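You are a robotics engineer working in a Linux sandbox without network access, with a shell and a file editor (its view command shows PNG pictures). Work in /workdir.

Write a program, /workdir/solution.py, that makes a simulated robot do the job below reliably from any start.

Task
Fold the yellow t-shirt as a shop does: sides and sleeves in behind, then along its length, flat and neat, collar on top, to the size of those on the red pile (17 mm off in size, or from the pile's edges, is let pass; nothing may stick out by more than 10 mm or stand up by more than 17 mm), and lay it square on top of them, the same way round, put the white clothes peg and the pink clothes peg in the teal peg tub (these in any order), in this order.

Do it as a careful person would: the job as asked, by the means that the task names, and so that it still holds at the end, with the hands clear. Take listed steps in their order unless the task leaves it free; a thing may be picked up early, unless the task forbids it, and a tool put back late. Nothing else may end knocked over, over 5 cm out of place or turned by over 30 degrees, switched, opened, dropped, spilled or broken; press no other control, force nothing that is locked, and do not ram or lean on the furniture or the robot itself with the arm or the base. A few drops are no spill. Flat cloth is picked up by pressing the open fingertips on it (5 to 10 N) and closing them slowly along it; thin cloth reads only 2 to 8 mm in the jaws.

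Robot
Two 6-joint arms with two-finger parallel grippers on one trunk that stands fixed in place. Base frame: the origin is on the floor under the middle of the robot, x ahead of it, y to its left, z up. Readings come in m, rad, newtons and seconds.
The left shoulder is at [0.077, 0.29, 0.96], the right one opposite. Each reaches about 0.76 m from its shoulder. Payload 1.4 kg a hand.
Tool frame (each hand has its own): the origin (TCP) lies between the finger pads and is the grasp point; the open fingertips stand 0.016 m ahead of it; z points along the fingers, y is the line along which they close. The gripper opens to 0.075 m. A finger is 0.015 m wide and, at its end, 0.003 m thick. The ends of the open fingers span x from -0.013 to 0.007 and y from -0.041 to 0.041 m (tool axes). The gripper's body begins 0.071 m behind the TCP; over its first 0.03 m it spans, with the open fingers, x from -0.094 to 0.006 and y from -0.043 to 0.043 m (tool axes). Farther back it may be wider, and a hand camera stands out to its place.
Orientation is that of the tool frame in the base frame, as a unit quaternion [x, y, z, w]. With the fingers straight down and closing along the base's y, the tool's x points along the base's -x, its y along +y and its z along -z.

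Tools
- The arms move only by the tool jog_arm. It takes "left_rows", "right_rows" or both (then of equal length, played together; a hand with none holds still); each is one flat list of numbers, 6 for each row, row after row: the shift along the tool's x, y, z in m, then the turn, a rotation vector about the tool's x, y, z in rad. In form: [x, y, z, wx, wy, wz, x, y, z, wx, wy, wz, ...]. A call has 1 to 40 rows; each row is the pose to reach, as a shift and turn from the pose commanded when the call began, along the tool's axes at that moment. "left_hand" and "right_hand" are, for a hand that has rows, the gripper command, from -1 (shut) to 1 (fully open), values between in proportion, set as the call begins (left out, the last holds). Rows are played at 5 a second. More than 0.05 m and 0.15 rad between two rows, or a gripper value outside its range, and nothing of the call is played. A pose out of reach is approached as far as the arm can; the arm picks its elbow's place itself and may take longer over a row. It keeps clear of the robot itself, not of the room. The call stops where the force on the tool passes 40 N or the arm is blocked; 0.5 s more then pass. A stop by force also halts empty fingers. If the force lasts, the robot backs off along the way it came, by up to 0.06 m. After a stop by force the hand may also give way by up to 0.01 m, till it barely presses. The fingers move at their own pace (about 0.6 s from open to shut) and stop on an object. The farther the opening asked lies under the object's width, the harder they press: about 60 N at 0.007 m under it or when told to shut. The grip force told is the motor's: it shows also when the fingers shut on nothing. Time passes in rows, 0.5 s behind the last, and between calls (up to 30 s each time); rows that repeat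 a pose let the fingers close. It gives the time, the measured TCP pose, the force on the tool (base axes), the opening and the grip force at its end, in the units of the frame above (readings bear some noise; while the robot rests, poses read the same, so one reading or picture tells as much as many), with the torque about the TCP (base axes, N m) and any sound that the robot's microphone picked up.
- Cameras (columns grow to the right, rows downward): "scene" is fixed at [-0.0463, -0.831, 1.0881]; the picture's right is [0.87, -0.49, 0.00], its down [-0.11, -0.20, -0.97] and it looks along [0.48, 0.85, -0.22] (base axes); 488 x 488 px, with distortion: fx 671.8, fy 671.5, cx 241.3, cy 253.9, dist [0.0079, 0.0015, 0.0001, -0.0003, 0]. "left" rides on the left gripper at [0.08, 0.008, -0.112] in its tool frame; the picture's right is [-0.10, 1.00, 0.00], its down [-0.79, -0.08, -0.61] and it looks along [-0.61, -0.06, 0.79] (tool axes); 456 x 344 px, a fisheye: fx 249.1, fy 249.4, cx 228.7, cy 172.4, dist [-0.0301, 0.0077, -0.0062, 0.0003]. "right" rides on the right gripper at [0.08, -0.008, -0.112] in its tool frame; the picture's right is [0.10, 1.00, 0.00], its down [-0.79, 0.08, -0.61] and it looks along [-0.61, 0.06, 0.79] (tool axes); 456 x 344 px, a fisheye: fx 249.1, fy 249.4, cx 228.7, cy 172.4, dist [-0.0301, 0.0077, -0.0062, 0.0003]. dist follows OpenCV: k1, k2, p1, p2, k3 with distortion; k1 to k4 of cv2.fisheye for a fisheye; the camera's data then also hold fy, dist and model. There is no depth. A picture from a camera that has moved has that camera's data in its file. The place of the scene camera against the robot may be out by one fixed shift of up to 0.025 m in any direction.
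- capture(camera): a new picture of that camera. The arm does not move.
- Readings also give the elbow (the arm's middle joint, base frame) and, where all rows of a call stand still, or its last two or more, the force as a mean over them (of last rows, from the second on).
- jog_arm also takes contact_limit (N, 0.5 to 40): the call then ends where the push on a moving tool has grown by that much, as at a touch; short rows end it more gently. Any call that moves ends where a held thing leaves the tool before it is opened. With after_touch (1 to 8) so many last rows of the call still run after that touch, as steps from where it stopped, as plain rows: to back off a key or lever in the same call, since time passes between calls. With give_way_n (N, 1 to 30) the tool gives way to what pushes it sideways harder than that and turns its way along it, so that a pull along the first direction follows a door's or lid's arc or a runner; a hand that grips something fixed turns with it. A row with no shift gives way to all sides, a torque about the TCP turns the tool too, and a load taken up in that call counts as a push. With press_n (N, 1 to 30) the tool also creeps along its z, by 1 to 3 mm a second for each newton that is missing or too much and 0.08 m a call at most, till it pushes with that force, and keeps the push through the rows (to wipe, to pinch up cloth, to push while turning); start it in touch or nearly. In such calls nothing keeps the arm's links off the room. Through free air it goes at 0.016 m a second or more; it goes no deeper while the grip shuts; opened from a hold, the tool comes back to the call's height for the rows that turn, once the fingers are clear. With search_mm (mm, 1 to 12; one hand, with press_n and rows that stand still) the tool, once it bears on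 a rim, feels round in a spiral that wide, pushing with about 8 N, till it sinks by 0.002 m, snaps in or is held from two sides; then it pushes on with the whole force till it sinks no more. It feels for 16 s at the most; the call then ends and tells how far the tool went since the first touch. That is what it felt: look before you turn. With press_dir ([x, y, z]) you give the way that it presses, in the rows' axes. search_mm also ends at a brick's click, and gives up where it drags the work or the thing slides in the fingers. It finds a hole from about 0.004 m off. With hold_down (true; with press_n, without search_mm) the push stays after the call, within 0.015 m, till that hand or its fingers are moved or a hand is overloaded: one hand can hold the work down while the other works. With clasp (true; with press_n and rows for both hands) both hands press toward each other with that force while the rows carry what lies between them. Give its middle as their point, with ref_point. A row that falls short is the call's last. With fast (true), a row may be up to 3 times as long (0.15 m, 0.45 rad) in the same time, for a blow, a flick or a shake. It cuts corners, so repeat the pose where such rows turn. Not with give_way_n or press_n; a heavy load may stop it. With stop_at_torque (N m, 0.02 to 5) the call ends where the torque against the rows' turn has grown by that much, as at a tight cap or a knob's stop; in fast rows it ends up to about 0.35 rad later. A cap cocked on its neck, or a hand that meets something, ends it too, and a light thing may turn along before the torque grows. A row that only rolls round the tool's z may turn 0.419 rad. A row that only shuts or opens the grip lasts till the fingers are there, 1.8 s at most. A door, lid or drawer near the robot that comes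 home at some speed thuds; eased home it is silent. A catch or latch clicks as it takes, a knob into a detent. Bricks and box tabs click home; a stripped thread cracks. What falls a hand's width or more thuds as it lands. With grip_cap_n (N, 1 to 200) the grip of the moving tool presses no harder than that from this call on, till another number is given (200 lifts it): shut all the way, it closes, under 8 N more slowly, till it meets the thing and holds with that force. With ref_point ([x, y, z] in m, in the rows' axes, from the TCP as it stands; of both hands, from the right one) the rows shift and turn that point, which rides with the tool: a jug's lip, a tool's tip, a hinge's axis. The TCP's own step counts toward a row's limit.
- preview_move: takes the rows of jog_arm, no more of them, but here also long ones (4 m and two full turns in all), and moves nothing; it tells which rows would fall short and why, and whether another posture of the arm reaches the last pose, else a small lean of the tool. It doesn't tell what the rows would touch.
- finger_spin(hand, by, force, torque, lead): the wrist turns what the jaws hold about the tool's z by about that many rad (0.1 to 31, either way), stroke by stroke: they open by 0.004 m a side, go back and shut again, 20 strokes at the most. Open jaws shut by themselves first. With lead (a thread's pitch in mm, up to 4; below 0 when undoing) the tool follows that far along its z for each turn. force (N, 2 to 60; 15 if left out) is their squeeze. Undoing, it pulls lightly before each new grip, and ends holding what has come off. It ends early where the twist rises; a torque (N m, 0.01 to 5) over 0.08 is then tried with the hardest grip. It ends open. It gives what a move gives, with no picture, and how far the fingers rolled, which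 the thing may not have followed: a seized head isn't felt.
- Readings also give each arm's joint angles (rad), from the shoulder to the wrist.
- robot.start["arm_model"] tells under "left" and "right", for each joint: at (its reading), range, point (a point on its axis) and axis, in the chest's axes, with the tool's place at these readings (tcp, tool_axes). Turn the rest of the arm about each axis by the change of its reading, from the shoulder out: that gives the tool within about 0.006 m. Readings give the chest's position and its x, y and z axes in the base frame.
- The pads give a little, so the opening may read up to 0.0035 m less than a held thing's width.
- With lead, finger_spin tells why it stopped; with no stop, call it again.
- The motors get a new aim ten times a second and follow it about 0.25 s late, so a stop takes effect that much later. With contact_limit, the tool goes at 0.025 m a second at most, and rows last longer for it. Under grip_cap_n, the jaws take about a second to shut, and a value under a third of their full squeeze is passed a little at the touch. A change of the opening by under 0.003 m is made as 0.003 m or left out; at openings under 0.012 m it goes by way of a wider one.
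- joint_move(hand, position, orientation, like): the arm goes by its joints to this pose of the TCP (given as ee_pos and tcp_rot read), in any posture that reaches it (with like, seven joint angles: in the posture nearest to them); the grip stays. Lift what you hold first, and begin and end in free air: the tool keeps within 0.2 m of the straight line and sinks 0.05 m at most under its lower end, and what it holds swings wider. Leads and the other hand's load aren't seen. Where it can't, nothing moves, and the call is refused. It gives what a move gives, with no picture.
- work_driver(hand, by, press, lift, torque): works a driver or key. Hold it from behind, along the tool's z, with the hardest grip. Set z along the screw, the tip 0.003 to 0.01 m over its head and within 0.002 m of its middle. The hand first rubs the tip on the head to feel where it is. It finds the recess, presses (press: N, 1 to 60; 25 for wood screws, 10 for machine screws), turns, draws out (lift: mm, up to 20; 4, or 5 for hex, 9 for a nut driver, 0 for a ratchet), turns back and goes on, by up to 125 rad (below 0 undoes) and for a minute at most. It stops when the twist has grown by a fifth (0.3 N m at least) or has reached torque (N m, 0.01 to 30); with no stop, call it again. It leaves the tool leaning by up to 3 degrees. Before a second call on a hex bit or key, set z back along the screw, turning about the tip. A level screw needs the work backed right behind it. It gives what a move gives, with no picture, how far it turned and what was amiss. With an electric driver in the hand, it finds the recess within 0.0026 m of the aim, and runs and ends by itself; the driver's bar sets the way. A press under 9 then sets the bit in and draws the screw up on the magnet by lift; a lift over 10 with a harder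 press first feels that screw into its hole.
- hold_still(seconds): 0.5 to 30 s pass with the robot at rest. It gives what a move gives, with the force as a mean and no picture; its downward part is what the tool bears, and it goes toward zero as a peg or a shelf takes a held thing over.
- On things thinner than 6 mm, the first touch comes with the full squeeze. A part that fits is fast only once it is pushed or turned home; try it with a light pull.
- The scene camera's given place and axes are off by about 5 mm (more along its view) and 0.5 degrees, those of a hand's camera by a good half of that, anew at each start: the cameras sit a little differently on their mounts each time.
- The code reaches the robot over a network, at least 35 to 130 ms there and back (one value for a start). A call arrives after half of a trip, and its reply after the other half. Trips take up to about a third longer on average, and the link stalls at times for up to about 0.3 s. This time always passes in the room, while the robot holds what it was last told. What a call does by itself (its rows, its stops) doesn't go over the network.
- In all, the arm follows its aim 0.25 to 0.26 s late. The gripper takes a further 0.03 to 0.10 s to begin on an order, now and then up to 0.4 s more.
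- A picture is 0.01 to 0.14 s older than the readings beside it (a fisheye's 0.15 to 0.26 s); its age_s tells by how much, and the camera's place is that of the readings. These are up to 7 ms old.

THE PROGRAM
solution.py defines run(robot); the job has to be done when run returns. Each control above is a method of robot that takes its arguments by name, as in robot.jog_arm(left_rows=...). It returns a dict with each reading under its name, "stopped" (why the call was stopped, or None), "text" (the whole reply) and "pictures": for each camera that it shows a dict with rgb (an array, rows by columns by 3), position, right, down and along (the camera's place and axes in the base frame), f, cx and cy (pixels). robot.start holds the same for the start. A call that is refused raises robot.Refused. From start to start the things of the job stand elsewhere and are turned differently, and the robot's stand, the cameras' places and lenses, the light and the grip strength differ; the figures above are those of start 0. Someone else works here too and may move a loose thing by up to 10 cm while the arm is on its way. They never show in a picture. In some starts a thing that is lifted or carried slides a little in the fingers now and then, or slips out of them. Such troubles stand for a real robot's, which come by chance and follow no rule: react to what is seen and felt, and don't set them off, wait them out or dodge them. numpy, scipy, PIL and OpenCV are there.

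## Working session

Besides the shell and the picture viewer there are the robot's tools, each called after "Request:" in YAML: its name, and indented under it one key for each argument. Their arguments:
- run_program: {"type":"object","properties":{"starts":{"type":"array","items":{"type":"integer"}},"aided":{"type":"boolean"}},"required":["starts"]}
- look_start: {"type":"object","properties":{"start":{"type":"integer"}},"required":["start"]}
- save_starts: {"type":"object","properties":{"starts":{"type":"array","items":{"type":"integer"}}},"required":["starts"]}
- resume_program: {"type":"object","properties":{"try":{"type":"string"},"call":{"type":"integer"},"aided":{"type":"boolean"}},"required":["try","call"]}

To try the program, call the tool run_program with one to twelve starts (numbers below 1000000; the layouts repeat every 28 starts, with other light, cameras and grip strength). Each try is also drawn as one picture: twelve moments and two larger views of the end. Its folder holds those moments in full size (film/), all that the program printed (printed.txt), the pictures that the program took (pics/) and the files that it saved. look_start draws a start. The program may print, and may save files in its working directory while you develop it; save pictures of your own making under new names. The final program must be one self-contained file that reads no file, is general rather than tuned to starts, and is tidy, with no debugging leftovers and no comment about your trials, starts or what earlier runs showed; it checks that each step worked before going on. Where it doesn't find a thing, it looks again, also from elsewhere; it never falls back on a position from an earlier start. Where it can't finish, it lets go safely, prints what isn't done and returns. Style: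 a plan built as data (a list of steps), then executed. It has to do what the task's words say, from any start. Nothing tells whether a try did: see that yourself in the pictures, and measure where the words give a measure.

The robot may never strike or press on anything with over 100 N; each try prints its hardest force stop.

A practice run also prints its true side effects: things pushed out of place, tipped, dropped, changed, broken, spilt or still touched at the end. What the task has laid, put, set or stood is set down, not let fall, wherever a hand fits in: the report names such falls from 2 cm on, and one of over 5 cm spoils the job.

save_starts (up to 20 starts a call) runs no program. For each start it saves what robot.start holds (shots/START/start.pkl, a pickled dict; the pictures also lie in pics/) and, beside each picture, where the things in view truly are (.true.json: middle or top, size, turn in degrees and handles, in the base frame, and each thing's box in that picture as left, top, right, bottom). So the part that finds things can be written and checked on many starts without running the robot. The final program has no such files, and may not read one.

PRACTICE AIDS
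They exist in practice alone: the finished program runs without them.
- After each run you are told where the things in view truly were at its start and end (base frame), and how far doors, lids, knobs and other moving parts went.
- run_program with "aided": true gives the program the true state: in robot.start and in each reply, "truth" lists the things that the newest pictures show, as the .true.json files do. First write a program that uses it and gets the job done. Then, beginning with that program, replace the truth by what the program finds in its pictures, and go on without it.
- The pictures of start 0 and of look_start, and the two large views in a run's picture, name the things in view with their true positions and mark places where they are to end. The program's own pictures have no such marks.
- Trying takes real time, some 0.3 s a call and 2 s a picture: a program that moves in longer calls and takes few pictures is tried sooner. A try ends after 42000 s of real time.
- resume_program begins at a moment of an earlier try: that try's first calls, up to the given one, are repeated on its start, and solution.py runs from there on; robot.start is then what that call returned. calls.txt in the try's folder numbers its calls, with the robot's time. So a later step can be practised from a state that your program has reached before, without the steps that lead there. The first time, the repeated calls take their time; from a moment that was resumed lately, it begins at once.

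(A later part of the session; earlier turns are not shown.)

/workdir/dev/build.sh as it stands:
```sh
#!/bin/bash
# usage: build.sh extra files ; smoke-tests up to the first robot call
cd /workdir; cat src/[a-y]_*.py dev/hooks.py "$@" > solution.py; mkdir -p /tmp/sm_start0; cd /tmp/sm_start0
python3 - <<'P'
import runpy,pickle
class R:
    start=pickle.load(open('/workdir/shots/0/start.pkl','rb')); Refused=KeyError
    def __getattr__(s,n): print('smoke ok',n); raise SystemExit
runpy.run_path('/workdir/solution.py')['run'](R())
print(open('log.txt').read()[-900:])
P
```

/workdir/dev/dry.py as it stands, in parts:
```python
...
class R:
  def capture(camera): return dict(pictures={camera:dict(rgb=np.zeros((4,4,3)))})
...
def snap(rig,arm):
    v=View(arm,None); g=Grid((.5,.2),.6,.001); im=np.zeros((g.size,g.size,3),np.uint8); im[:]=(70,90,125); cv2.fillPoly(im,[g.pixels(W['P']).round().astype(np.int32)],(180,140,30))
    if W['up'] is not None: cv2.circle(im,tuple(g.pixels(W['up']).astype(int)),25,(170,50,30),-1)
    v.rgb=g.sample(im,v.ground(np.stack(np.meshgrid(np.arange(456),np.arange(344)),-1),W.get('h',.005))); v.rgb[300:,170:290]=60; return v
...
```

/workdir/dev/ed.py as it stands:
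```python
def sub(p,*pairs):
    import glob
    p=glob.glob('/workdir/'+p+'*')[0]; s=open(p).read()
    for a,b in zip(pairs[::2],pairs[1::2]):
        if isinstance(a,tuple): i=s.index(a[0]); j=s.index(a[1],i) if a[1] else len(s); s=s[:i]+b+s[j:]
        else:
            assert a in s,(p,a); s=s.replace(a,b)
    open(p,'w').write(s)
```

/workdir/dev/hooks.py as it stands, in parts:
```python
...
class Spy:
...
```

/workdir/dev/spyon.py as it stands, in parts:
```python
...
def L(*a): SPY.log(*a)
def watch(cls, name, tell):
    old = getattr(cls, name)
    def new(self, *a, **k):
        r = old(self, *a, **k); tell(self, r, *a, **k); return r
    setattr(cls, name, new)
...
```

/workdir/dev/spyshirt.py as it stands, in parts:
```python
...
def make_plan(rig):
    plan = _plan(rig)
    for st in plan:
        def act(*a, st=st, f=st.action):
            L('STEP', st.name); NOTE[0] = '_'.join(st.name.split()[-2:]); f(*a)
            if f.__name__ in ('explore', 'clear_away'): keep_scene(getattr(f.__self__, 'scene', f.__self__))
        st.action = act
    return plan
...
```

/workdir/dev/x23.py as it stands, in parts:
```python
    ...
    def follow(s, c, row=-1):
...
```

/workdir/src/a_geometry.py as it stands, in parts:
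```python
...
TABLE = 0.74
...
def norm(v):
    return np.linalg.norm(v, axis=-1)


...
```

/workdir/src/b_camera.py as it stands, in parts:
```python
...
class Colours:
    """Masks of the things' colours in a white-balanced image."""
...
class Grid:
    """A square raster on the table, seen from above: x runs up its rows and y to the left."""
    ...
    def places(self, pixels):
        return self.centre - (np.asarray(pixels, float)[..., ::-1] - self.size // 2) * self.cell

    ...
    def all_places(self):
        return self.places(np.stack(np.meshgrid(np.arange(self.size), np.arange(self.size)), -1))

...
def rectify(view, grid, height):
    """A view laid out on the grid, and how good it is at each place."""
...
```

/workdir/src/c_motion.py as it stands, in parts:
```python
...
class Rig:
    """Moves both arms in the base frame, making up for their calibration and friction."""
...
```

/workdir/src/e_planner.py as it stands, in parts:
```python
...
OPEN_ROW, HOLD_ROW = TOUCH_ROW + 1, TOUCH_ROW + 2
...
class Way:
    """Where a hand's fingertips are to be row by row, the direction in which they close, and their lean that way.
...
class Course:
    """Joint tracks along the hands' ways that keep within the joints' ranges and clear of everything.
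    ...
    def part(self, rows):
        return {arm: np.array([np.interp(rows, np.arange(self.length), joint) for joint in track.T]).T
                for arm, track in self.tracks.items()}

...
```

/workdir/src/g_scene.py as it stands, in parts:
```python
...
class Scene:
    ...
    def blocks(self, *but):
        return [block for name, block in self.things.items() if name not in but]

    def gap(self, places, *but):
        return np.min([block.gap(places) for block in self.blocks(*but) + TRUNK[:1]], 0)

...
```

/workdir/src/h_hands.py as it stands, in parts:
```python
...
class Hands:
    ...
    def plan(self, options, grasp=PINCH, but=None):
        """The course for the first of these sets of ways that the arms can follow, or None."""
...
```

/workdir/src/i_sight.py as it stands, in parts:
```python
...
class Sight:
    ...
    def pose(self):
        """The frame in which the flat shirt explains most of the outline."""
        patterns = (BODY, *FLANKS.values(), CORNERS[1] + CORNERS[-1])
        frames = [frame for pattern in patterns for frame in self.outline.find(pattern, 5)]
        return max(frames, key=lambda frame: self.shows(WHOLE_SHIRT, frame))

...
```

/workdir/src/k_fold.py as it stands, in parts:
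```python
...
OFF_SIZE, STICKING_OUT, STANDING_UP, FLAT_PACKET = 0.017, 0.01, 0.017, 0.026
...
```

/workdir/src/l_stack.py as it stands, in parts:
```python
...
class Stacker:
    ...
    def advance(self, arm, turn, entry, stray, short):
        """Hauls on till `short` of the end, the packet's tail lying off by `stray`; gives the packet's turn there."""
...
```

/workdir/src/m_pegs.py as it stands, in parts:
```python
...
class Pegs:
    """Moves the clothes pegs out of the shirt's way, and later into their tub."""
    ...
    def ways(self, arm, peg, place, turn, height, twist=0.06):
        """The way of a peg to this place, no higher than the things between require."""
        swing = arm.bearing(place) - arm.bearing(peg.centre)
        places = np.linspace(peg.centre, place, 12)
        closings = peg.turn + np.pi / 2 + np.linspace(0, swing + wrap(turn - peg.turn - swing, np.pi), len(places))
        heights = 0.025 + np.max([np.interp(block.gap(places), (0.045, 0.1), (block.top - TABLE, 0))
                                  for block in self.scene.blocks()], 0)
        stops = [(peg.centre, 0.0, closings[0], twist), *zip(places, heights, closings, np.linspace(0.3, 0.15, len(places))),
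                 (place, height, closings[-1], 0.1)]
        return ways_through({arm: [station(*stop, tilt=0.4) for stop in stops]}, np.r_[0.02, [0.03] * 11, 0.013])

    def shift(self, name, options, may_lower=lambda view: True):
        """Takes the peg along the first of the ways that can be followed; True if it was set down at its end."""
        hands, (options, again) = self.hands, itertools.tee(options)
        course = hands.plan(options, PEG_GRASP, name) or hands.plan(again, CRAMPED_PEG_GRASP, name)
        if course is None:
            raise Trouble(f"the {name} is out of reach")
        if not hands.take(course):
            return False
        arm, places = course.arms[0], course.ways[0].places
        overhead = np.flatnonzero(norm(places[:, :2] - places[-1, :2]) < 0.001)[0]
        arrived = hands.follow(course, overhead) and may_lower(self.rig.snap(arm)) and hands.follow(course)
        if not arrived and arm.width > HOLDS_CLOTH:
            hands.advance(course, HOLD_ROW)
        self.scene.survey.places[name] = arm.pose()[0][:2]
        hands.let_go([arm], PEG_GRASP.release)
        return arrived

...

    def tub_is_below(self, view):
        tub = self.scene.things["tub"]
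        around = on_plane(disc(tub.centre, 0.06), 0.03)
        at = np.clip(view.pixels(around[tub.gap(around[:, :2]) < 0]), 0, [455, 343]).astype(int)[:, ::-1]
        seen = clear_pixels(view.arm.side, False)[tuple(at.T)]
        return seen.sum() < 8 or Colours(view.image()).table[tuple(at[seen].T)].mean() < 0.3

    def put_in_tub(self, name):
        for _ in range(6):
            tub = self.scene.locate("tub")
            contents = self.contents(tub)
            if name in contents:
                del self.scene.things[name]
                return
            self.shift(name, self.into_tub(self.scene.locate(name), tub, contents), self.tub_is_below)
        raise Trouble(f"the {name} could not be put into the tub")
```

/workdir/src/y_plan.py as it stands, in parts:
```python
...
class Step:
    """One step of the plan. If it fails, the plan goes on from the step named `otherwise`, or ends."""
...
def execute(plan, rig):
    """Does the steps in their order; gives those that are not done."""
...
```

```bash
cd /workdir; cut -c1-260 dev/hooks.py
```

```text
import os, time, pickle, builtins, traceback
START = int(os.getcwd().split('start')[-1].split('_')[0]) if 'start' in os.getcwd() else -1
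class Spy:
    def __init__(s, robot):
        s.r = robot; s.start = robot.start; s.Refused = robot.Refused; s.calls = 0
        if 'arm_model' not in s.start or s.start.get('time_s', 1) > 0:
            s.start = robot.hold_still(seconds=.5); s.start['pictures'] = {c: robot.capture(camera=c)['pictures'][c] for c in ('left', 'right')}; s.calls = 3
        s.last = s.start; s.truth = {}; s.t0 = time.time(); s.f = open('log.txt', 'w'); s.see(robot.start)
    def see(s, r):
        for t in r.get('truth', [])[::-1]:
            if 'centre' in t and not (t['name'].startswith('folded') and t['centre'][2] < .76) and 'brass' not in t['name']:
                o = s.truth.get(t['name']); s.truth[t['name']] = t
                if o and t['name'].endswith(('red t-shirt', 'tub')) and np.linalg.norm(np.subtract(o['centre'], t['centre'])) > .004: s.log('   MOVED', t['name'], o['centre'], t['centre'])
    def log(s, *a):
        builtins.print('[%.0f|%.0f|c%d]' % (time.time() - s.t0, s.last['time_s'], s.calls), *[np.round(x, 4 if isinstance(x, float) else 3).tolist() if isinstance(x, (np.ndarray, float)) else x for x in a], file=s.f, flush=True)
    def __getattr__(s, n):
        def f(**k):
            r = getattr(s.r, n)(**k); s.see(r); s.calls += 1
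            if 'time_s' in r:
                s.last = r
                extra = [l for l in r['text'].split('\n') if not l.startswith(('left_', 'right_', 'chest', 'time_s', 'stops so')) and 'joints allow' not in l]
                if extra or r['stopped']: s.log('   !!', n, [e[:150] for e in extra], *[np.round(r[a + q], 2).tolist() for a in ('left', 'right') if a in (r['stopped'] or '') for q in ('_ft_force', '_joint angles')])
            elif n == 'preview_move' and 'every' not in r['text']: s.log('   ??', r['text'][:170])
            return r
        return f
def save(name, img): cv2.imwrite(name + '.png', np.clip(img[..., ::-1], 0, 255).astype(np.uint8))
```

```bash
cd /workdir; grep -n "def run" -A22 dev/spyshirt.py | cut -c1-240; cat > dev/xpeg.py <<'E'
WATCHING=[False]
_play=Rig.play
def play(s,tracks,*a,**k):
    r=_play(s,tracks,*a,**k)
    if WATCHING[0]:
        s.robot.capture(camera='scene'); t=SPY.truth['teal peg tub']
        for arm,tr in tracks.items():
            p,T=arm.pose(); L('     row',len(tr),arm.side[0],p-(0,0,TABLE),'z',T[:,2].round(2),'y',T[:,1].round(2),'w',round(arm.width*1000),'tub',t['centre'],t['yaw'])
    return r
Rig.play=play
_shift=Pegs.shift
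def shift(s,name,options,*a):
    WATCHING[0]=bool(a)
    try: return _shift(s,name,options,*a)
    finally: WATCHING[0]=False
Pegs.shift=shift
def run(robot):
    global SPY
    SPY=Spy(robot); rig=Rig(SPY); plan=make_plan(rig); scene=plan[0].action.__self__
    def grow():
        scene.things["pile"].top += FLAT_PACKET + STANDING_UP
        L('TUB0',SPY.truth['teal peg tub']['centre'],SPY.truth['teal peg tub']['yaw'])
    L('LEFT',execute(plan[:2]+[Step('grow',grow)]+plan[-2:],rig))
    L('TUB1',SPY.truth['teal peg tub']['centre'],SPY.truth['teal peg tub']['yaw'])
E
bash dev/build.sh dev/spyon.py dev/xpeg.py
```

```text
73:def run(robot):
74-    global SPY
75-    SPY = Spy(robot)
76-    try: _run(SPY)
77-    except KeyboardInterrupt: L('PRINT wall')
78-    except Exception: L('CRASH', traceback.format_exc()[-900:]); builtins.print('CRASH')
smoke ok joint_move
```

Request:
run_program:
  starts: [400,402]
  aided: true

```text
start 400: the program ran to its end; ended at 213 s after 192 calls; force stops 0; side effects: none; picture: runs/071_start400/film.png
truly, at the start (base frame, m): yellow t-shirt middle [0.507, 0.295, 0.766], its own corners (two of the hem, then the upper outer ends) [[0.521, 0.282, 0.741], [0.511, 0.348, 0.741], [0.504, 0.39, 0.745], [0.541, 0.202, 0.741]], the middle of its top edge [0.549, 0.402, 0.741], 24% lying open; white clothes peg middle [0.318, 0.006, 0.748], turned -90.0 degrees; teal peg tub top [0.336, -0.217, 0.744], turned -102.0 degrees; pink clothes peg middle [0.44, 0.005, 0.748], turned -2.0 degrees; teal peg tub middle [0.336, -0.217, 0.76], turned -102.0 degrees; folded red t-shirt middle [0.567, -0.151, 0.771], turned -90.0 degrees; folded red t-shirt middle [0.565, -0.149, 0.75], turned -93.0 degrees
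truly, at the end (base frame, m): yellow t-shirt middle [0.507, 0.295, 0.766], its own corners (two of the hem, then the upper outer ends) [[0.521, 0.282, 0.741], [0.511, 0.348, 0.741], [0.504, 0.39, 0.745], [0.541, 0.202, 0.741]], the middle of its top edge [0.549, 0.402, 0.741], 24% lying open; white clothes peg middle [0.338, -0.212, 0.752], turned 84.0 degrees; teal peg tub top [0.326, -0.219, 0.744], turned -95.0 degrees; pink clothes peg middle [0.318, -0.213, 0.753], turned -99.0 degrees; teal peg tub middle [0.326, -0.219, 0.76], turned -95.0 degrees; folded red t-shirt middle [0.567, -0.151, 0.771], turned -90.0 degrees; folded red t-shirt middle [0.565, -0.149, 0.75], turned -93.0 degrees
truly, parts that move: top dark chest of drawers dark drawer slides from 0 (shut) to 313 (open) mm: 0 at the start, 0 to 0 on the way, 0 at the end

start 402: the program ran to its end; ended at 215 s after 201 calls; force stops 0; side effects: none; picture: runs/071_start402/film.png
truly, at the start (base frame, m): yellow t-shirt middle [0.532, 0.137, 0.766], its own corners (two of the hem, then the upper outer ends) [[0.55, 0.131, 0.741], [0.514, 0.187, 0.741], [0.491, 0.223, 0.745], [0.6, 0.065, 0.741]], the middle of its top edge [0.528, 0.252, 0.741], 24% lying open; white clothes peg middle [0.404, -0.076, 0.748], turned 179.0 degrees; teal peg tub top [0.277, -0.319, 0.744], turned -89.0 degrees; pink clothes peg middle [0.276, -0.098, 0.748], turned -15.0 degrees; teal peg tub middle [0.277, -0.319, 0.76], turned -89.0 degrees; folded red t-shirt middle [0.52, -0.238, 0.771], turned -77.0 degrees; folded red t-shirt middle [0.519, -0.229, 0.75], turned -80.0 degrees
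truly, at the end (base frame, m): yellow t-shirt middle [0.532, 0.137, 0.766], its own corners (two of the hem, then the upper outer ends) [[0.55, 0.131, 0.741], [0.514, 0.187, 0.741], [0.491, 0.223, 0.745], [0.6, 0.065, 0.741]], the middle of its top edge [0.528, 0.252, 0.741], 24% lying open; white clothes peg middle [0.254, -0.326, 0.753], turned 89.0 degrees; teal peg tub top [0.273, -0.319, 0.744], turned -90.0 degrees; pink clothes peg middle [0.287, -0.323, 0.752], turned -90.0 degrees; teal peg tub middle [0.273, -0.319, 0.76], turned -90.0 degrees; folded red t-shirt middle [0.52, -0.238, 0.771], turned -77.0 degrees; folded red t-shirt middle [0.519, -0.229, 0.75], turned -80.0 degrees; brass oil cup middle [0.32, 0.675, 0.758], turned 180.0 degrees
truly, parts that move: top dark chest of drawers dark drawer slides from 0 (shut) to 313 (open) mm: 0 at the start, 0 to 0 on the way, 0 at the end
```

```bash
cd /workdir; for n in 400 402; do sed -n '/TUB0/,$p' runs/071_start$n/log.txt | cut -d']' -f2- | cut -c1-150 | head -48; done
```

```text
 TUB0 [0.33, -0.218, 0.76] -99.0
   at tub [0.335, -0.212] 1.44
   at white peg [0.419, -0.251] -0.65
      row 6 r [0.261, -0.449, 0.38] z [0.45, -0.34, -0.83] y [0.61, 0.79, 0.01] w 0 tub [0.33, -0.218, 0.76] -99.0
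   course r 28 130 2.5 
      row 8 r [0.423, -0.254, 0.089] z [-0.09, 0.11, -0.99] y [0.6, 0.8, 0.04] w 45 tub [0.33, -0.218, 0.76] -99.0
      row 6 r [0.419, -0.253, 0.003] z [-0.14, 0.23, -0.96] y [0.81, 0.59, 0.02] w 45 tub [0.33, -0.218, 0.76] -99.0
      row 1 r [0.419, -0.25, 0.002] z [-0.06, 0.38, -0.92] y [0.7, 0.67, 0.23] w 22 tub [0.33, -0.218, 0.76] -99.0
      row 2 r [0.418, -0.25, 0.001] z [-0.06, 0.39, -0.92] y [0.69, 0.68, 0.25] w 20 tub [0.33, -0.218, 0.76] -99.0
   pinch True [19.8] [[-1.0, 1.0, 1.0]]
      row 10 r [0.345, -0.214, 0.061] z [-0.04, 0.07, -1.0] y [1.0, -0.06, -0.05] w 19 tub [0.33, -0.218, 0.76] -99.0
   follow True [19.1] [[0.0, -1.0, 51.0]]
      row 4 r [0.345, -0.213, 0.016] z [-0.01, -0.04, -1.0] y [0.99, -0.13, -0.01] w 19 tub [0.331, -0.217, 0.76] -99.0
   follow True [19.1] [[-0.0, -0.0, 6.0]]
   open from [19.1]
      row 7 r [0.346, -0.21, 0.127] z [0.03, -0.02, -1.0] y [0.99, -0.12, 0.03] w 30 tub [0.331, -0.216, 0.76] -99.0
      row 2 r [0.346, -0.209, 0.13] z [0.04, -0.02, -1.0] y [0.99, -0.12, 0.04] w 0 tub [0.331, -0.216, 0.76] -99.0
   at tub [0.333, -0.216] 1.47
   at tub [0.336, -0.21] 1.43
   at pink peg [0.406, -0.173] -0.72
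      row 6 r [0.265, -0.451, 0.381] z [0.46, -0.34, -0.82] y [0.61, 0.79, 0.02] w 0 tub [0.331, -0.216, 0.76] -99.0
   course r 28 80 3.8 r:gap1@11=4 r:pz@11=2 r:gap2@11=1
    ?? right hand would fall short: row 13, 14, 15 (row 13: joint 6 at its end (1 is at the shoulder); short by 0.003 m and 2.269 rad; another posture
      row 8 r [0.406, -0.173, 0.084] z [0.03, -0.01, -1.0] y [-0.67, -0.74, -0.01] w 45 tub [0.331, -0.216, 0.76] -99.0
      row 6 r [0.417, -0.169, 0.012] z [-0.03, 0.05, -1.0] y [-0.67, -0.74, -0.02] w 45 tub [0.331, -0.216, 0.76] -99.0
    MOVED teal peg tub [0.331, -0.216, 0.76] [0.326, -0.219, 0.76]
      row 1 r [0.406, -0.173, 0.002] z [-0.09, -0.06, -0.99] y [-0.64, -0.76, 0.11] w 22 tub [0.326, -0.219, 0.76] -95.0
      row 2 r [0.406, -0.173, 0.002] z [-0.09, -0.06, -0.99] y [-0.64, -0.76, 0.11] w 19 tub [0.326, -0.219, 0.76] -95.0
   pinch True [18.8] [[0.0, -0.0, 2.0]]
      row 10 r [0.327, -0.207, 0.061] z [-0.02, 0.05, -1.0] y [-1.0, 0.08, 0.03] w 19 tub [0.326, -0.219, 0.76] -95.0
   follow True [18.8] [[0.0, 2.0, 51.0]]
      row 4 r [0.326, -0.208, 0.022] z [0.01, 0.05, -1.0] y [-0.99, 0.14, 0.0] w 18 tub [0.326, -0.219, 0.76] -95.0
   follow True [18.5] [[-0.0, 1.0, 12.0]]
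   open from [18.5]
      row 7 r [0.326, -0.212, 0.127] z [0.06, 0.07, -1.0] y [-0.99, 0.14, -0.05] w 30 tub [0.326, -0.219, 0.76] -95.0
      row 2 r [0.326, -0.213, 0.128] z [0.06, 0.07, -1.0] y [-0.99, 0.14, -0.05] w 0 tub [0.326, -0.219, 0.76] -95.0
   at tub [0.329, -0.218] 1.54
 LEFT []
 TUB1 [0.326, -0.219, 0.76] -95.0
 TUB0 [0.277, -0.319, 0.76] -89.0
   at tub [0.287, -0.311] -1.53
   at white peg [0.383, -0.334] -0.76
      row 5 r [0.267, -0.449, 0.383] z [0.46, -0.35, -0.82] y [0.63, 0.78, 0.03] w 0 tub [0.277, -0.319, 0.76] -89.0
   course r 29 139 4.4 r:gap1@11=4 r:px@11=2 r:level@11=2
      row 8 r [0.381, -0.337, 0.083] z [0.31, -0.25, -0.92] y [0.68, 0.73, 0.03] w 45 tub [0.277, -0.319, 0.76] -89.0
      row 6 r [0.382, -0.336, 0.001] z [0.43, -0.23, -0.87] y [0.51, 0.86, 0.03] w 45 tub [0.277, -0.319, 0.76] -89.0
      row 1 r [0.38, -0.333, -0.002] z [0.46, -0.13, -0.88] y [0.57, 0.8, 0.18] w 22 tub [0.277, -0.319, 0.76] -89.0
      row 2 r [0.382, -0.334, 0.001] z [0.47, -0.13, -0.88] y [0.57, 0.8, 0.19] w 18 tub [0.277, -0.319, 0.76] -89.0
   pinch True [18.2] [[-1.0, -0.0, 1.0]]
      row 11 r [0.276, -0.311, 0.059] z [-0.02, 0.04, -1.0] y [1.0, 0.07, -0.02] w 18 tub [0.277, -0.319, 0.76] -89.0
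   follow True [18.2] [[-1.0, 0.0, 49.0]]
      row 4 r [0.274, -0.311, 0.019] z [-0.0, -0.05, -1.0] y [1.0, 0.04, -0.01] w 18 tub [0.277, -0.319, 0.76] -89.0
   follow True [17.9] [[-3.0, 1.0, 9.0]]
   open from [17.9]
      row 7 r [0.277, -0.309, 0.127] z [0.04, -0.05, -1.0] y [1.0, 0.05, 0.04] w 30 tub [0.274, -0.319, 0.76] -89.0
      row 2 r [0.278, -0.309, 0.129] z [0.05, -0.05, -1.0] y [1.0, 0.05, 0.04] w 0 tub [0.274, -0.319, 0.76] -89.0
   at tub [0.285, -0.306] -1.53
   at tub [0.283, -0.31] -1.53
   at pink peg [0.362, -0.246] 1.23
      row 6 r [0.268, -0.447, 0.384] z [0.47, -0.34, -0.81] y [0.61, 0.79, 0.03] w 0 tub [0.274, -0.319, 0.76] -89.0
   course r 28 113 4.3 r:gap2@11=4 r:gap1@12=2 r:pz@11=2
      row 8 r [0.362, -0.247, 0.084] z [0.05, 0.15, -0.99] y [0.95, -0.32, -0.0] w 45 tub [0.274, -0.319, 0.76] -89.0
      row 6 r [0.363, -0.246, 0.004] z [-0.02, -0.03, -1.0] y [0.92, -0.4, -0.0] w 45 tub [0.274, -0.319, 0.76] -89.0
      row 1 r [0.363, -0.246, 0.003] z [-0.07, 0.04, -1.0] y [0.89, -0.44, -0.08] w 22 tub [0.274, -0.319, 0.76] -89.0
      row 2 r [0.363, -0.246, 0.003] z [-0.07, 0.04, -1.0] y [0.89, -0.45, -0.08] w 18 tub [0.274, -0.319, 0.76] -89.0
   pinch True [17.9] [[1.0, -0.0, 3.0]]
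      row 10 r [0.292, -0.309, 0.059] z [-0.02, -0.07, -1.0] y [1.0, 0.01, -0.02] w 18 tub [0.274, -0.319, 0.76] -89.0
   follow True [17.9] [[-1.0, 0.0, 49.0]]
    MOVED teal peg tub [0.274, -0.319, 0.76] [0.269, -0.319, 0.76]
      row 4 r [0.296, -0.309, 0.013] z [0.0, -0.06, -1.0] y [1.0, 0.04, 0.0] w 18 tub [0.269, -0.319, 0.76] -89.0
   follow True [17.9] [[3.0, 0.0, 3.0]]
   open from [17.9]
    MOVED teal peg tub [0.269, -0.319, 0.76] [0.273, -0.319, 0.76]
      row 7 r [0.294, -0.306, 0.128] z [0.03, -0.05, -1.0] y [1.0, 0.04, 0.03] w 30 tub [0.273, -0.319, 0.76] -90.0
      row 2 r [0.294, -0.306, 0.129] z [0.03, -0.05, -1.0] y [1.0, 0.04, 0.03] w 0 tub [0.273, -0.319, 0.76] -90.0
   at tub [0.283, -0.312] -1.54
 LEFT []
 TUB1 [0.273, -0.319, 0.76] -90.0
```

```bash
cd /workdir; sed -n 100,141p src/b_camera.py; grep -n "def clear_pixels" -B8 -A14 src/b_camera.py | cut -c1-170; cat runs/070_start402/pics/1210_right.json | cut -c1-600
```

```text
    """A square raster on the table, seen from above: x runs up its rows and y to the left."""

    def __init__(self, centre, half, cell):
        self.centre, self.cell, self.size = np.asarray(centre, float)[:2], cell, 2 * int(half / cell) + 1

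    def places(self, pixels):
        return self.centre - (np.asarray(pixels, float)[..., ::-1] - self.size // 2) * self.cell

    def pixels(self, places):
        return ((self.centre - np.asarray(places)[..., :2]) / self.cell + self.size // 2)[..., ::-1]

    def all_places(self):
        return self.places(np.stack(np.meshgrid(np.arange(self.size), np.arange(self.size)), -1))

    def sample(self, raster, places):
        at = np.clip(np.round(self.pixels(places)).astype(int), 0, self.size - 1)
        return raster[at[..., 1], at[..., 0]]


def rectify(view, grid, height):
    """A view laid out on the grid, and how good it is at each place."""
    points = on_plane(grid.all_places(), height)
    at = view.pixels(points).astype(np.float32)
    inside = np.minimum(cv2.distanceTransform(view.clear().astype(np.uint8), cv2.DIST_L2, 3) / 10, 1)
    offset = view.position - points
    quality = cv2.remap(inside, at, None, cv2.INTER_LINEAR) * offset[..., 2]**2 / norm(offset)**3
    return cv2.remap(view.image(), at, None, cv2.INTER_CUBIC).clip(0), quality


def top_view(views, grid, height):
    """The views merged on the grid with their exposures matched, and where any of them sees."""
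    merged, weights = np.zeros((grid.size, grid.size, 3)), np.zeros((grid.size, grid.size))
    for view in views:
        image, quality = rectify(view, grid, height)
        shared = (quality > 0.3) & (weights > 0.3**10)
        if shared.sum() > 200:
            image *= np.median(merged[shared].sum(1) / (image[shared].sum(1) + 1))
        weights += quality**10
        merged += (image - merged) * (quality**10 / (weights + 1e-40))[..., None]
    return merged.astype(np.float32), weights > 1e-20


8-AT_FINGERTIPS = np.s_[120:175, 195:260]
9-
10-
11-def camera_axes(picture):
12-    u, _, v = np.linalg.svd(np.array([picture["right"], picture["down"], picture["along"]], float).T)
13-    return u @ v
14-
15-
16:def clear_pixels(side, shut):
17-    """The part of a hand camera's picture that its own gripper does not cover."""
18-    mask = np.zeros((344, 456), np.uint8)
19-    cv2.circle(mask, (228, 172), 250, 1, -1)
20-    cv2.rectangle(mask, (0, 0), (455, 343), 0, 5)
21-    cv2.fillPoly(mask, [HAND_OUTLINE_SHUT if shut else HAND_OUTLINE_OPEN], 0)
22-    return (mask if side == "left" else mask[:, ::-1]) > 0
23-
24-
25-class Lens:
26-    """A fisheye lens."""
27-
28-    def __init__(self, picture):
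29-        self.focal = np.array([picture["f"], picture["fy"]], float)
30-        self.centre = np.array([picture["cx"], picture["cy"]], float)
{"position": [0.2741, -0.2333, 0.9302], "right": [0.9805, 0.1873, -0.0596], "down": [0.1859, -0.7844, 0.5918], "along": [0.064, -0.5912, -0.8039], "f": 249.1, "cx": 228.7, "cy": 172.4, "fy": 249.4, "dist": [-0.0301, 0.0077, -0.0062, 0.0003], "model": "fisheye", "age_s": 0.238}
```

```bash
cd /workdir; python3 - <<'E'
exec(open('dev/ed.py').read())
sub('src/m','heights = 0.025 + np.max([np.interp(block.gap(places), (0.045, 0.1), (block.top - TABLE, 0))\n                                  for',
 'heights = 0.04 + np.max([np.interp(block.gap(places), (0.045, 0.1), (block.top - TABLE, 0))\n                                 for',
'''    def shift(self, name, options, may_lower=lambda view: True):''','''    def shift(self, name, options, lowering=lambda name, course: course):''',
'''        arrived = hands.follow(course, overhead) and may_lower(self.rig.snap(arm)) and hands.follow(course)
''','''        descent = hands.follow(course, overhead) and lowering(name, course)
        arrived = bool(descent) and hands.follow(descent)
''',
('''    def tub_is_below(self, view):''','''    def put_in_tub(self, name):'''),'''    def tub_shift(self, view):
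        """The least shift of the tub that agrees with this view from above it."""
        tub = self.scene.things["tub"]
        grid = Grid(tub.centre, 0.15, 0.002)
        (image, quality), places = rectify(view, grid, tub.top - TABLE), grid.all_places()
        colours, inside = Colours(image), tub.gap(places) < 0
        votes = np.float32(quality > 0) * np.where(colours.things["tub"], 1, -1 * colours.table)
        agreement = cv2.filter2D(votes, -1, inside / inside.sum(), borderType=cv2.BORDER_CONSTANT)
        return min(places[agreement > agreement.max() - 0.02] - tub.centre, key=norm)

    def lowering(self, name, course):
        """The way down to where the tub is now; None if it is too far off."""
        arm, way, rows = course.arms[0], course.ways[0], np.r_[[course.row] * 2, course.row:course.length]
        shift = self.tub_shift(self.rig.snap(arm))
        self.scene.things["tub"].centre = self.scene.things["tub"].centre + shift
        shifted = Way(way.places[rows] + np.r_[shift, 0.0], way.closing[rows], way.twist[rows], tilt=way.tilt[rows])
        descent = Course({arm: shifted}, self.scene.blocks(name))
        if descent.sound and norm(shift) < 0.04:
            return descent
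        return course if norm(shift) < 0.012 else None

''',
'contents), self.tub_is_below)','contents), self.lowering)')
E
sed -n '/def tub_shift/,$p' src/m_pegs.py | tail -22; cat >> dev/xpeg.py <<'E'
watch(Pegs,'tub_shift',lambda s,r,v: L('   SHIFT',r))
watch(Pegs,'lowering',lambda s,r,n,c: L('   LOWER','none' if r is None else 'same' if r is c else 'new'))
E
bash dev/build.sh dev/spyon.py dev/xpeg.py
```

```text
    def lowering(self, name, course):
        """The way down to where the tub is now; None if it is too far off."""
        arm, way, rows = course.arms[0], course.ways[0], np.r_[[course.row] * 2, course.row:course.length]
        shift = self.tub_shift(self.rig.snap(arm))
        self.scene.things["tub"].centre = self.scene.things["tub"].centre + shift
        shifted = Way(way.places[rows] + np.r_[shift, 0.0], way.closing[rows], way.twist[rows], tilt=way.tilt[rows])
        descent = Course({arm: shifted}, self.scene.blocks(name))
        if descent.sound and norm(shift) < 0.04:
            return descent
        return course if norm(shift) < 0.012 else None

    def put_in_tub(self, name):
        for _ in range(6):
            tub = self.scene.locate("tub")
            contents = self.contents(tub)
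            if name in contents:
                del self.scene.things[name]
                return
            self.shift(name, self.into_tub(self.scene.locate(name), tub, contents), self.lowering)
        raise Trouble(f"the {name} could not be put into the tub")


smoke ok joint_move
```

```bash
cd /workdir; python3 - <<'E'
exec(open('dev/ed.py').read())
sub('src/m','''            hands.advance(course, HOLD_ROW)
''','''            self.rig.play(course.part([course.row]))
            hands.advance(course, HOLD_ROW)
''')
E
bash dev/build.sh dev/spyon.py dev/xpeg.py
```

```text
smoke ok joint_move
```

Request:
run_program:
  starts: [400,402,411,363,330,312,405,408,366,369]
  aided: true

```text
start 400: the program ran to its end; ended at 213 s after 190 calls; force stops 0; side effects: none; picture: runs/072_start400/film.png
truly, at the start (base frame, m): yellow t-shirt middle [0.507, 0.295, 0.766], its own corners (two of the hem, then the upper outer ends) [[0.521, 0.282, 0.741], [0.511, 0.348, 0.741], [0.504, 0.39, 0.745], [0.541, 0.202, 0.741]], the middle of its top edge [0.549, 0.402, 0.741], 24% lying open; white clothes peg middle [0.318, 0.006, 0.748], turned -90.0 degrees; teal peg tub top [0.336, -0.217, 0.744], turned -102.0 degrees; pink clothes peg middle [0.44, 0.005, 0.748], turned -2.0 degrees; teal peg tub middle [0.336, -0.217, 0.76], turned -102.0 degrees; folded red t-shirt middle [0.567, -0.151, 0.771], turned -90.0 degrees; folded red t-shirt middle [0.565, -0.149, 0.75], turned -93.0 degrees
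truly, at the end (base frame, m): yellow t-shirt middle [0.507, 0.295, 0.766], its own corners (two of the hem, then the upper outer ends) [[0.521, 0.282, 0.741], [0.511, 0.348, 0.741], [0.504, 0.39, 0.745], [0.541, 0.202, 0.741]], the middle of its top edge [0.549, 0.402, 0.741], 24% lying open; white clothes peg middle [0.346, -0.203, 0.752], turned 80.0 degrees; teal peg tub top [0.329, -0.216, 0.744], turned -99.0 degrees; pink clothes peg middle [0.318, -0.215, 0.752], turned -101.0 degrees; teal peg tub middle [0.329, -0.216, 0.76], turned -99.0 degrees; folded red t-shirt middle [0.567, -0.151, 0.771], turned -90.0 degrees; folded red t-shirt middle [0.565, -0.149, 0.75], turned -93.0 degrees
truly, parts that move: top dark chest of drawers dark drawer slides from 0 (shut) to 313 (open) mm: 0 at the start, 0 to 0 on the way, 0 at the end

start 402: the program ran to its end; ended at 219 s after 198 calls; force stops 0; side effects: none; picture: runs/072_start402/film.png
truly, at the start (base frame, m): yellow t-shirt middle [0.532, 0.137, 0.766], its own corners (two of the hem, then the upper outer ends) [[0.55, 0.131, 0.741], [0.514, 0.187, 0.741], [0.491, 0.223, 0.745], [0.6, 0.065, 0.741]], the middle of its top edge [0.528, 0.252, 0.741], 24% lying open; white clothes peg middle [0.404, -0.076, 0.748], turned 179.0 degrees; teal peg tub top [0.277, -0.319, 0.744], turned -89.0 degrees; pink clothes peg middle [0.276, -0.098, 0.748], turned -15.0 degrees; teal peg tub middle [0.277, -0.319, 0.76], turned -89.0 degrees; folded red t-shirt middle [0.52, -0.238, 0.771], turned -77.0 degrees; folded red t-shirt middle [0.519, -0.229, 0.75], turned -80.0 degrees
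truly, at the end (base frame, m): yellow t-shirt middle [0.532, 0.137, 0.766], its own corners (two of the hem, then the upper outer ends) [[0.55, 0.131, 0.741], [0.514, 0.187, 0.741], [0.491, 0.223, 0.745], [0.6, 0.065, 0.741]], the middle of its top edge [0.528, 0.252, 0.741], 24% lying open; white clothes peg middle [0.258, -0.321, 0.752], turned 91.0 degrees; teal peg tub top [0.271, -0.32, 0.744], turned -88.0 degrees; pink clothes peg middle [0.279, -0.324, 0.752], turned -89.0 degrees; teal peg tub middle [0.271, -0.32, 0.76], turned -88.0 degrees; folded red t-shirt middle [0.52, -0.238, 0.771], turned -77.0 degrees; folded red t-shirt middle [0.519, -0.229, 0.75], turned -80.0 degrees; brass oil cup middle [0.32, 0.675, 0.758], turned 180.0 degrees
truly, parts that move: top dark chest of drawers dark drawer slides from 0 (shut) to 313 (open) mm: 0 at the start, 0 to 0 on the way, 0 at the end

start 411: the program ran to its end; ended at 210 s after 186 calls; force stops 0; side effects: none; picture: runs/072_start411/film.png
truly, at the start (base frame, m): yellow t-shirt middle [0.507, 0.124, 0.766], its own corners (two of the hem, then the upper outer ends) [[0.524, 0.114, 0.741], [0.5, 0.177, 0.741], [0.484, 0.216, 0.745], [0.56, 0.04, 0.741]], the middle of its top edge [0.526, 0.237, 0.741], 24% lying open; white clothes peg middle [0.449, -0.034, 0.748], turned -68.0 degrees; teal peg tub top [0.391, -0.316, 0.744], turned -99.0 degrees; pink clothes peg middle [0.413, -0.115, 0.748], turned -11.0 degrees; teal peg tub middle [0.391, -0.316, 0.76], turned -99.0 degrees
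truly, at the end (base frame, m): yellow t-shirt middle [0.507, 0.124, 0.766], its own corners (two of the hem, then the upper outer ends) [[0.524, 0.114, 0.741], [0.5, 0.177, 0.741], [0.484, 0.216, 0.745], [0.56, 0.04, 0.741]], the middle of its top edge [0.526, 0.237, 0.741], 24% lying open; white clothes peg middle [0.407, -0.318, 0.752], turned -96.0 degrees; teal peg tub top [0.392, -0.316, 0.744], turned -99.0 degrees; pink clothes peg middle [0.38, -0.319, 0.752], turned -98.0 degrees; teal peg tub middle [0.392, -0.316, 0.76], turned -99.0 degrees; folded red t-shirt middle [0.614, -0.225, 0.771], turned -67.0 degrees; folded red t-shirt middle [0.611, -0.223, 0.75], turned -69.0 degrees

start 363: the program ran to its end; ended at 199 s after 186 calls; force stops 0; side effects: none; picture: runs/072_start363/film.png
truly, at the start (base frame, m): yellow t-shirt middle [0.592, 0.094, 0.766], its own corners (two of the hem, then the upper outer ends) [[0.611, 0.096, 0.741], [0.556, 0.134, 0.741], [0.521, 0.157, 0.745], [0.683, 0.055, 0.741]], the middle of its top edge [0.544, 0.199, 0.741], 24% lying open; white clothes peg middle [0.368, -0.167, 0.748], turned 38.0 degrees; teal peg tub top [0.343, -0.402, 0.744], turned -68.0 degrees; pink clothes peg middle [0.337, -0.264, 0.748], turned -7.0 degrees; teal peg tub middle [0.343, -0.402, 0.76], turned -68.0 degrees; folded red t-shirt middle [0.577, -0.31, 0.771], turned -59.0 degrees; folded red t-shirt middle [0.573, -0.312, 0.75], turned -62.0 degrees
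truly, at the end (base frame, m): yellow t-shirt middle [0.592, 0.094, 0.766], its own corners (two of the hem, then the upper outer ends) [[0.611, 0.096, 0.741], [0.556, 0.134, 0.741], [0.521, 0.157, 0.745], [0.683, 0.055, 0.741]], the middle of its top edge [0.544, 0.199, 0.741], 24% lying open; white clothes peg middle [0.319, -0.409, 0.753], turned 111.0 degrees; teal peg tub top [0.338, -0.404, 0.744], turned -67.0 degrees; pink clothes peg middle [0.352, -0.4, 0.752], turned -65.0 degrees; teal peg tub middle [0.338, -0.404, 0.76], turned -67.0 degrees; folded red t-shirt middle [0.577, -0.31, 0.771], turned -59.0 degrees; folded red t-shirt middle [0.573, -0.312, 0.75], turned -62.0 degrees; brass oil cup middle [0.37, 0.575, 0.758], turned 180.0 degrees; brass oil cup middle [0.37, 0.647, 0.758], turned 180.0 degrees

start 330: the program crashed; ended at 205 s after 169 calls; force stops 0; side effects: none; picture: runs/072_start330/film.png
truly, at the start (base frame, m): yellow t-shirt middle [0.589, 0.332, 0.766], its own corners (two of the hem, then the upper outer ends) [[0.606, 0.325, 0.741], [0.575, 0.384, 0.741], [0.554, 0.421, 0.745], [0.652, 0.256, 0.741]], the middle of its top edge [0.593, 0.447, 0.741], 24% lying open; white clothes peg middle [0.379, 0.014, 0.748], turned 8.0 degrees; teal peg tub top [0.386, -0.145, 0.744], turned -107.0 degrees; pink clothes peg middle [0.491, 0.056, 0.748], turned 32.0 degrees; teal peg tub middle [0.386, -0.145, 0.76], turned -107.0 degrees
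truly, at the end (base frame, m): yellow t-shirt middle [0.589, 0.332, 0.766], its own corners (two of the hem, then the upper outer ends) [[0.606, 0.325, 0.741], [0.575, 0.384, 0.741], [0.554, 0.421, 0.745], [0.652, 0.256, 0.741]], the middle of its top edge [0.593, 0.447, 0.741], 24% lying open; white clothes peg middle [0.451, -0.209, 0.748], turned -106.0 degrees; teal peg tub top [0.386, -0.145, 0.744], turned -107.0 degrees; pink clothes peg middle [0.448, -0.071, 0.748], turned 1.0 degrees; folded red t-shirt middle [0.609, -0.103, 0.771], turned -90.0 degrees; teal peg tub middle [0.386, -0.145, 0.76], turned -107.0 degrees; folded red t-shirt middle [0.607, -0.1, 0.75], turned -93.0 degrees
truly, parts that move: top dark chest of drawers dark drawer slides from 0 (shut) to 313 (open) mm: 0 at the start, 0 to 0 on the way, 0 at the end
move the pegs out of the way: the pink peg is not to be seen
Traceback (most recent call last):
  File "solution.py", line 2259, in execute
    step.action(*step.arguments)
    ~~~~~~~~~~~^^^^^^^^^^^^^^^^^
  File "solution.py", line 2158, in clear_away
    self.park(name)
    ~~~~~~~~~^^^^^^
  File "solution.py", line 2148, in park
    peg = self.scene.locate(name)
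  File "solution.py", line 2317, in new
    r = old(self, *a, **k); tell(self, r, *a, **k); return r
  File "solution.py", line 1189, in locate
    raise Trouble(f"the {name} is not to be seen")
<run_path>.Trouble: the pink peg is not to be seen

During handling of the above exception, another exception occurred:

Traceback (most recent call last):
  File "solution.py", line 2356, in run
    L('LEFT',execute(plan[:2]+[Step('grow',grow)]+plan[-2:],rig))
             ~~~~~~~^^^^^^^^^^^^^^^^^^^^^^^^^^^^^^^^^^^^^^^^^^^^
  File "solution.py", line 2266, in execute
    index, fresh_starts, misses = names.index(step.otherwise), fresh_starts + 1, 0
                                  ~~~~~~~~~~~^^^^^^^^^^^^^^^^
ValueError: 'spread the shirt' is not in list

start 312: the program ran to its end; ended at 217 s after 189 calls; force stops 0; side effects: none; picture: runs/072_start312/film.png
truly, at the start (base frame, m): yellow t-shirt middle [0.471, 0.214, 0.766], its own corners (two of the hem, then the upper outer ends) [[0.49, 0.211, 0.741], [0.446, 0.261, 0.741], [0.418, 0.293, 0.745], [0.549, 0.154, 0.741]], the middle of its top edge [0.45, 0.327, 0.741], 24% lying open; white clothes peg middle [0.412, 0.062, 0.748], turned -171.0 degrees; teal peg tub top [0.357, -0.208, 0.744], turned -90.0 degrees; pink clothes peg middle [0.349, -0.091, 0.748], turned -65.0 degrees; teal peg tub middle [0.357, -0.208, 0.76], turned -90.0 degrees; folded red t-shirt middle [0.607, -0.126, 0.771], turned -90.0 degrees; folded red t-shirt middle [0.606, -0.123, 0.75], turned -93.0 degrees
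truly, at the end (base frame, m): yellow t-shirt middle [0.471, 0.214, 0.766], its own corners (two of the hem, then the upper outer ends) [[0.49, 0.211, 0.741], [0.446, 0.261, 0.741], [0.418, 0.293, 0.745], [0.549, 0.154, 0.741]], the middle of its top edge [0.45, 0.327, 0.741], 24% lying open; white clothes peg middle [0.332, -0.192, 0.753], turned 76.0 degrees; teal peg tub top [0.351, -0.209, 0.744], turned -93.0 degrees; pink clothes peg middle [0.358, -0.214, 0.752], turned -96.0 degrees; teal peg tub middle [0.351, -0.209, 0.76], turned -93.0 degrees; folded red t-shirt middle [0.607, -0.126, 0.771], turned -90.0 degrees; folded red t-shirt middle [0.606, -0.123, 0.75], turned -93.0 degrees
truly, parts that move: top dark chest of drawers dark drawer slides from 0 (shut) to 313 (open) mm: 0 at the start, 0 to 0 on the way, 0 at the end

start 405: the program ran to its end; ended at 205 s after 186 calls; force stops 0; side effects: none; picture: runs/072_start405/film.png
truly, at the start (base frame, m): yellow t-shirt middle [0.449, 0.173, 0.766], its own corners (two of the hem, then the upper outer ends) [[0.468, 0.175, 0.741], [0.412, 0.211, 0.741], [0.375, 0.232, 0.745], [0.542, 0.138, 0.741]], the middle of its top edge [0.396, 0.275, 0.741], 24% lying open; white clothes peg middle [0.468, -0.018, 0.748], turned -16.0 degrees; pink clothes peg middle [0.536, -0.129, 0.748], turned -173.0 degrees
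truly, at the end (base frame, m): yellow t-shirt middle [0.449, 0.173, 0.766], its own corners (two of the hem, then the upper outer ends) [[0.468, 0.175, 0.741], [0.412, 0.211, 0.741], [0.375, 0.232, 0.745], [0.542, 0.138, 0.741]], the middle of its top edge [0.396, 0.275, 0.741], 24% lying open; white clothes peg middle [0.645, -0.273, 0.753], turned -21.0 degrees; teal peg tub top [0.646, -0.253, 0.744], turned -39.0 degrees; pink clothes peg middle [0.647, -0.239, 0.752], turned 143.0 degrees; teal peg tub middle [0.646, -0.253, 0.76], turned -39.0 degrees; folded red t-shirt middle [0.725, -0.016, 0.771], turned -32.0 degrees; folded red t-shirt middle [0.718, -0.01, 0.75], turned -35.0 degrees

start 408: the program ran to its end; ended at 212 s after 188 calls; force stops 0; side effects: none; picture: runs/072_start408/film.png
truly, at the start (base frame, m): yellow t-shirt middle [0.414, 0.307, 0.766], its own corners (two of the hem, then the upper outer ends) [[0.43, 0.316, 0.741], [0.364, 0.327, 0.741], [0.323, 0.334, 0.745], [0.512, 0.311, 0.741]], the middle of its top edge [0.325, 0.381, 0.741], 24% lying open; white clothes peg middle [0.463, 0.005, 0.748], turned -65.0 degrees; teal peg tub top [0.609, -0.17, 0.744], turned -30.0 degrees; pink clothes peg middle [0.491, -0.089, 0.748], turned 30.0 degrees
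truly, at the end (base frame, m): yellow t-shirt middle [0.414, 0.307, 0.766], its own corners (two of the hem, then the upper outer ends) [[0.43, 0.316, 0.741], [0.364, 0.327, 0.741], [0.323, 0.334, 0.745], [0.512, 0.311, 0.741]], the middle of its top edge [0.325, 0.381, 0.741], 24% lying open; white clothes peg middle [0.587, -0.194, 0.752], turned 161.0 degrees; teal peg tub top [0.6, -0.177, 0.744], turned -24.0 degrees; pink clothes peg middle [0.599, -0.165, 0.752], turned 162.0 degrees; teal peg tub middle [0.6, -0.177, 0.76], turned -24.0 degrees; folded red t-shirt middle [0.732, 0.037, 0.771], turned -48.0 degrees; folded red t-shirt middle [0.731, 0.036, 0.75], turned -50.0 degrees

start 366: the program ran to its end; ended at 217 s after 193 calls; force stops 0; side effects: none; picture: runs/072_start366/film.png
truly, at the start (base frame, m): yellow t-shirt middle [0.373, 0.488, 0.766], its own corners (two of the hem, then the upper outer ends) [[0.387, 0.5, 0.741], [0.321, 0.497, 0.741], [0.279, 0.494, 0.745], [0.469, 0.513, 0.741]], the middle of its top edge [0.271, 0.54, 0.741], 24% lying open; white clothes peg middle [0.396, 0.236, 0.748], turned -72.0 degrees; teal peg tub top [0.566, -0.006, 0.744], turned -62.0 degrees; pink clothes peg middle [0.519, 0.107, 0.748], turned -178.0 degrees
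truly, at the end (base frame, m): yellow t-shirt middle [0.373, 0.488, 0.766], its own corners (two of the hem, then the upper outer ends) [[0.387, 0.5, 0.741], [0.321, 0.497, 0.741], [0.279, 0.494, 0.745], [0.469, 0.513, 0.741]], the middle of its top edge [0.271, 0.54, 0.741], 24% lying open; white clothes peg middle [0.563, -0.024, 0.752], turned -69.0 degrees; teal peg tub top [0.557, -0.014, 0.744], turned -65.0 degrees; pink clothes peg middle [0.585, -0.011, 0.753], turned -65.0 degrees; teal peg tub middle [0.557, -0.014, 0.76], turned -65.0 degrees; folded red t-shirt middle [0.707, 0.22, 0.771], turned -47.0 degrees; folded red t-shirt middle [0.705, 0.22, 0.75], turned -49.0 degrees

start 369: the program ran to its end; ended at 302 s after 272 calls; force stops 0; side effects: none; picture: runs/072_start369/film.png
truly, at the start (base frame, m): yellow t-shirt middle [0.381, 0.432, 0.766], its own corners (two of the hem, then the upper outer ends) [[0.4, 0.437, 0.741], [0.339, 0.465, 0.741], [0.3, 0.481, 0.745], [0.478, 0.411, 0.741]], the middle of its top edge [0.315, 0.526, 0.741], 24% lying open; white clothes peg middle [0.443, 0.189, 0.748], turned 49.0 degrees; teal peg tub top [0.614, 0.092, 0.744], turned -63.0 degrees; pink clothes peg middle [0.523, 0.15, 0.748], turned 42.0 degrees
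truly, at the end (base frame, m): yellow t-shirt middle [0.381, 0.432, 0.766], its own corners (two of the hem, then the upper outer ends) [[0.4, 0.437, 0.741], [0.339, 0.465, 0.741], [0.3, 0.481, 0.745], [0.478, 0.411, 0.741]], the middle of its top edge [0.315, 0.526, 0.741], 24% lying open; white clothes peg middle [0.601, 0.078, 0.753], turned -57.0 degrees; teal peg tub top [0.618, 0.087, 0.744], turned -60.0 degrees; pink clothes peg middle [0.629, 0.098, 0.752], turned -61.0 degrees; teal peg tub middle [0.618, 0.087, 0.76], turned -60.0 degrees; folded red t-shirt middle [0.712, 0.317, 0.771], turned -36.0 degrees; folded red t-shirt middle [0.705, 0.323, 0.75], turned -38.0 degrees
```

```bash
cd /workdir; for d in runs/072_*; do echo -n "${d: -3} "; grep -E "TUB|SHIFT|LOWER|LEFT|!!|pinch False|follow False" $d/log.txt | cut -d']' -f2- | cut -c1-60 | tr -s ' ' | tr '\n' ';'; echo; done
```

```text
312  TUB0 [0.357, -0.208, 0.76] -90.0; SHIFT [0.002, 0.0]; LOWER new; SHIFT [-0.004, -0.004]; LOWER new; LEFT []; TUB1 [0.351, -0.209, 0.76] -93.0;
330 
363  TUB0 [0.343, -0.402, 0.76] -68.0; SHIFT [0.002, 0.0]; LOWER new; SHIFT [0.002, 0.0]; LOWER new; LEFT []; TUB1 [0.338, -0.404, 0.76] -67.0;
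366  TUB0 [0.569, -0.005, 0.76] -63.0; SHIFT [0.002, -0.004]; LOWER new; SHIFT [0.004, -0.006]; LOWER new; LEFT []; TUB1 [0.557, -0.014, 0.76] -65.0;
369  TUB0 [0.614, 0.092, 0.76] -63.0; !! jog_arm ['stopped in row 6 (left hand): the held thin; follow False [0.0] [[-41.0, -17.0, 66.0]]; SHIFT [-0.002, 0.0]; LOWER new; SHIFT [-0.006, 0.006]; LOWER new; LEFT []; TUB1 [0.618, 0.087, 0.76] -60.0;
400  TUB0 [0.33, -0.218, 0.76] -99.0; SHIFT [0.0, 0.002]; LOWER new; SHIFT [-0.004, -0.004]; LOWER new; LEFT []; TUB1 [0.329, -0.216, 0.76] -99.0;
402  pinch False [0.0] [[-1.0, -1.0, 118.0]]; TUB0 [0.277, -0.319, 0.76] -89.0; SHIFT [-0.002, 0.002]; LOWER new; SHIFT [0.0, 0.0]; LOWER new; LEFT []; TUB1 [0.271, -0.32, 0.76] -88.0;
405  TUB0 [0.654, -0.249, 0.76] -44.0; SHIFT [-0.006, 0.002]; LOWER new; SHIFT [-0.01, 0.006]; LOWER new; LEFT []; TUB1 [0.646, -0.253, 0.76] -39.0;
408  TUB0 [0.607, -0.172, 0.76] -29.0; SHIFT [-0.006, 0.0]; LOWER new; SHIFT [-0.004, 0.004]; LOWER new; LEFT []; TUB1 [0.6, -0.177, 0.76] -24.0;
411  TUB0 [0.391, -0.316, 0.76] -99.0; SHIFT [0.002, 0.0]; LOWER new; SHIFT [0.002, 0.0]; LOWER new; LEFT []; TUB1 [0.392, -0.316, 0.76] -99.0;
```

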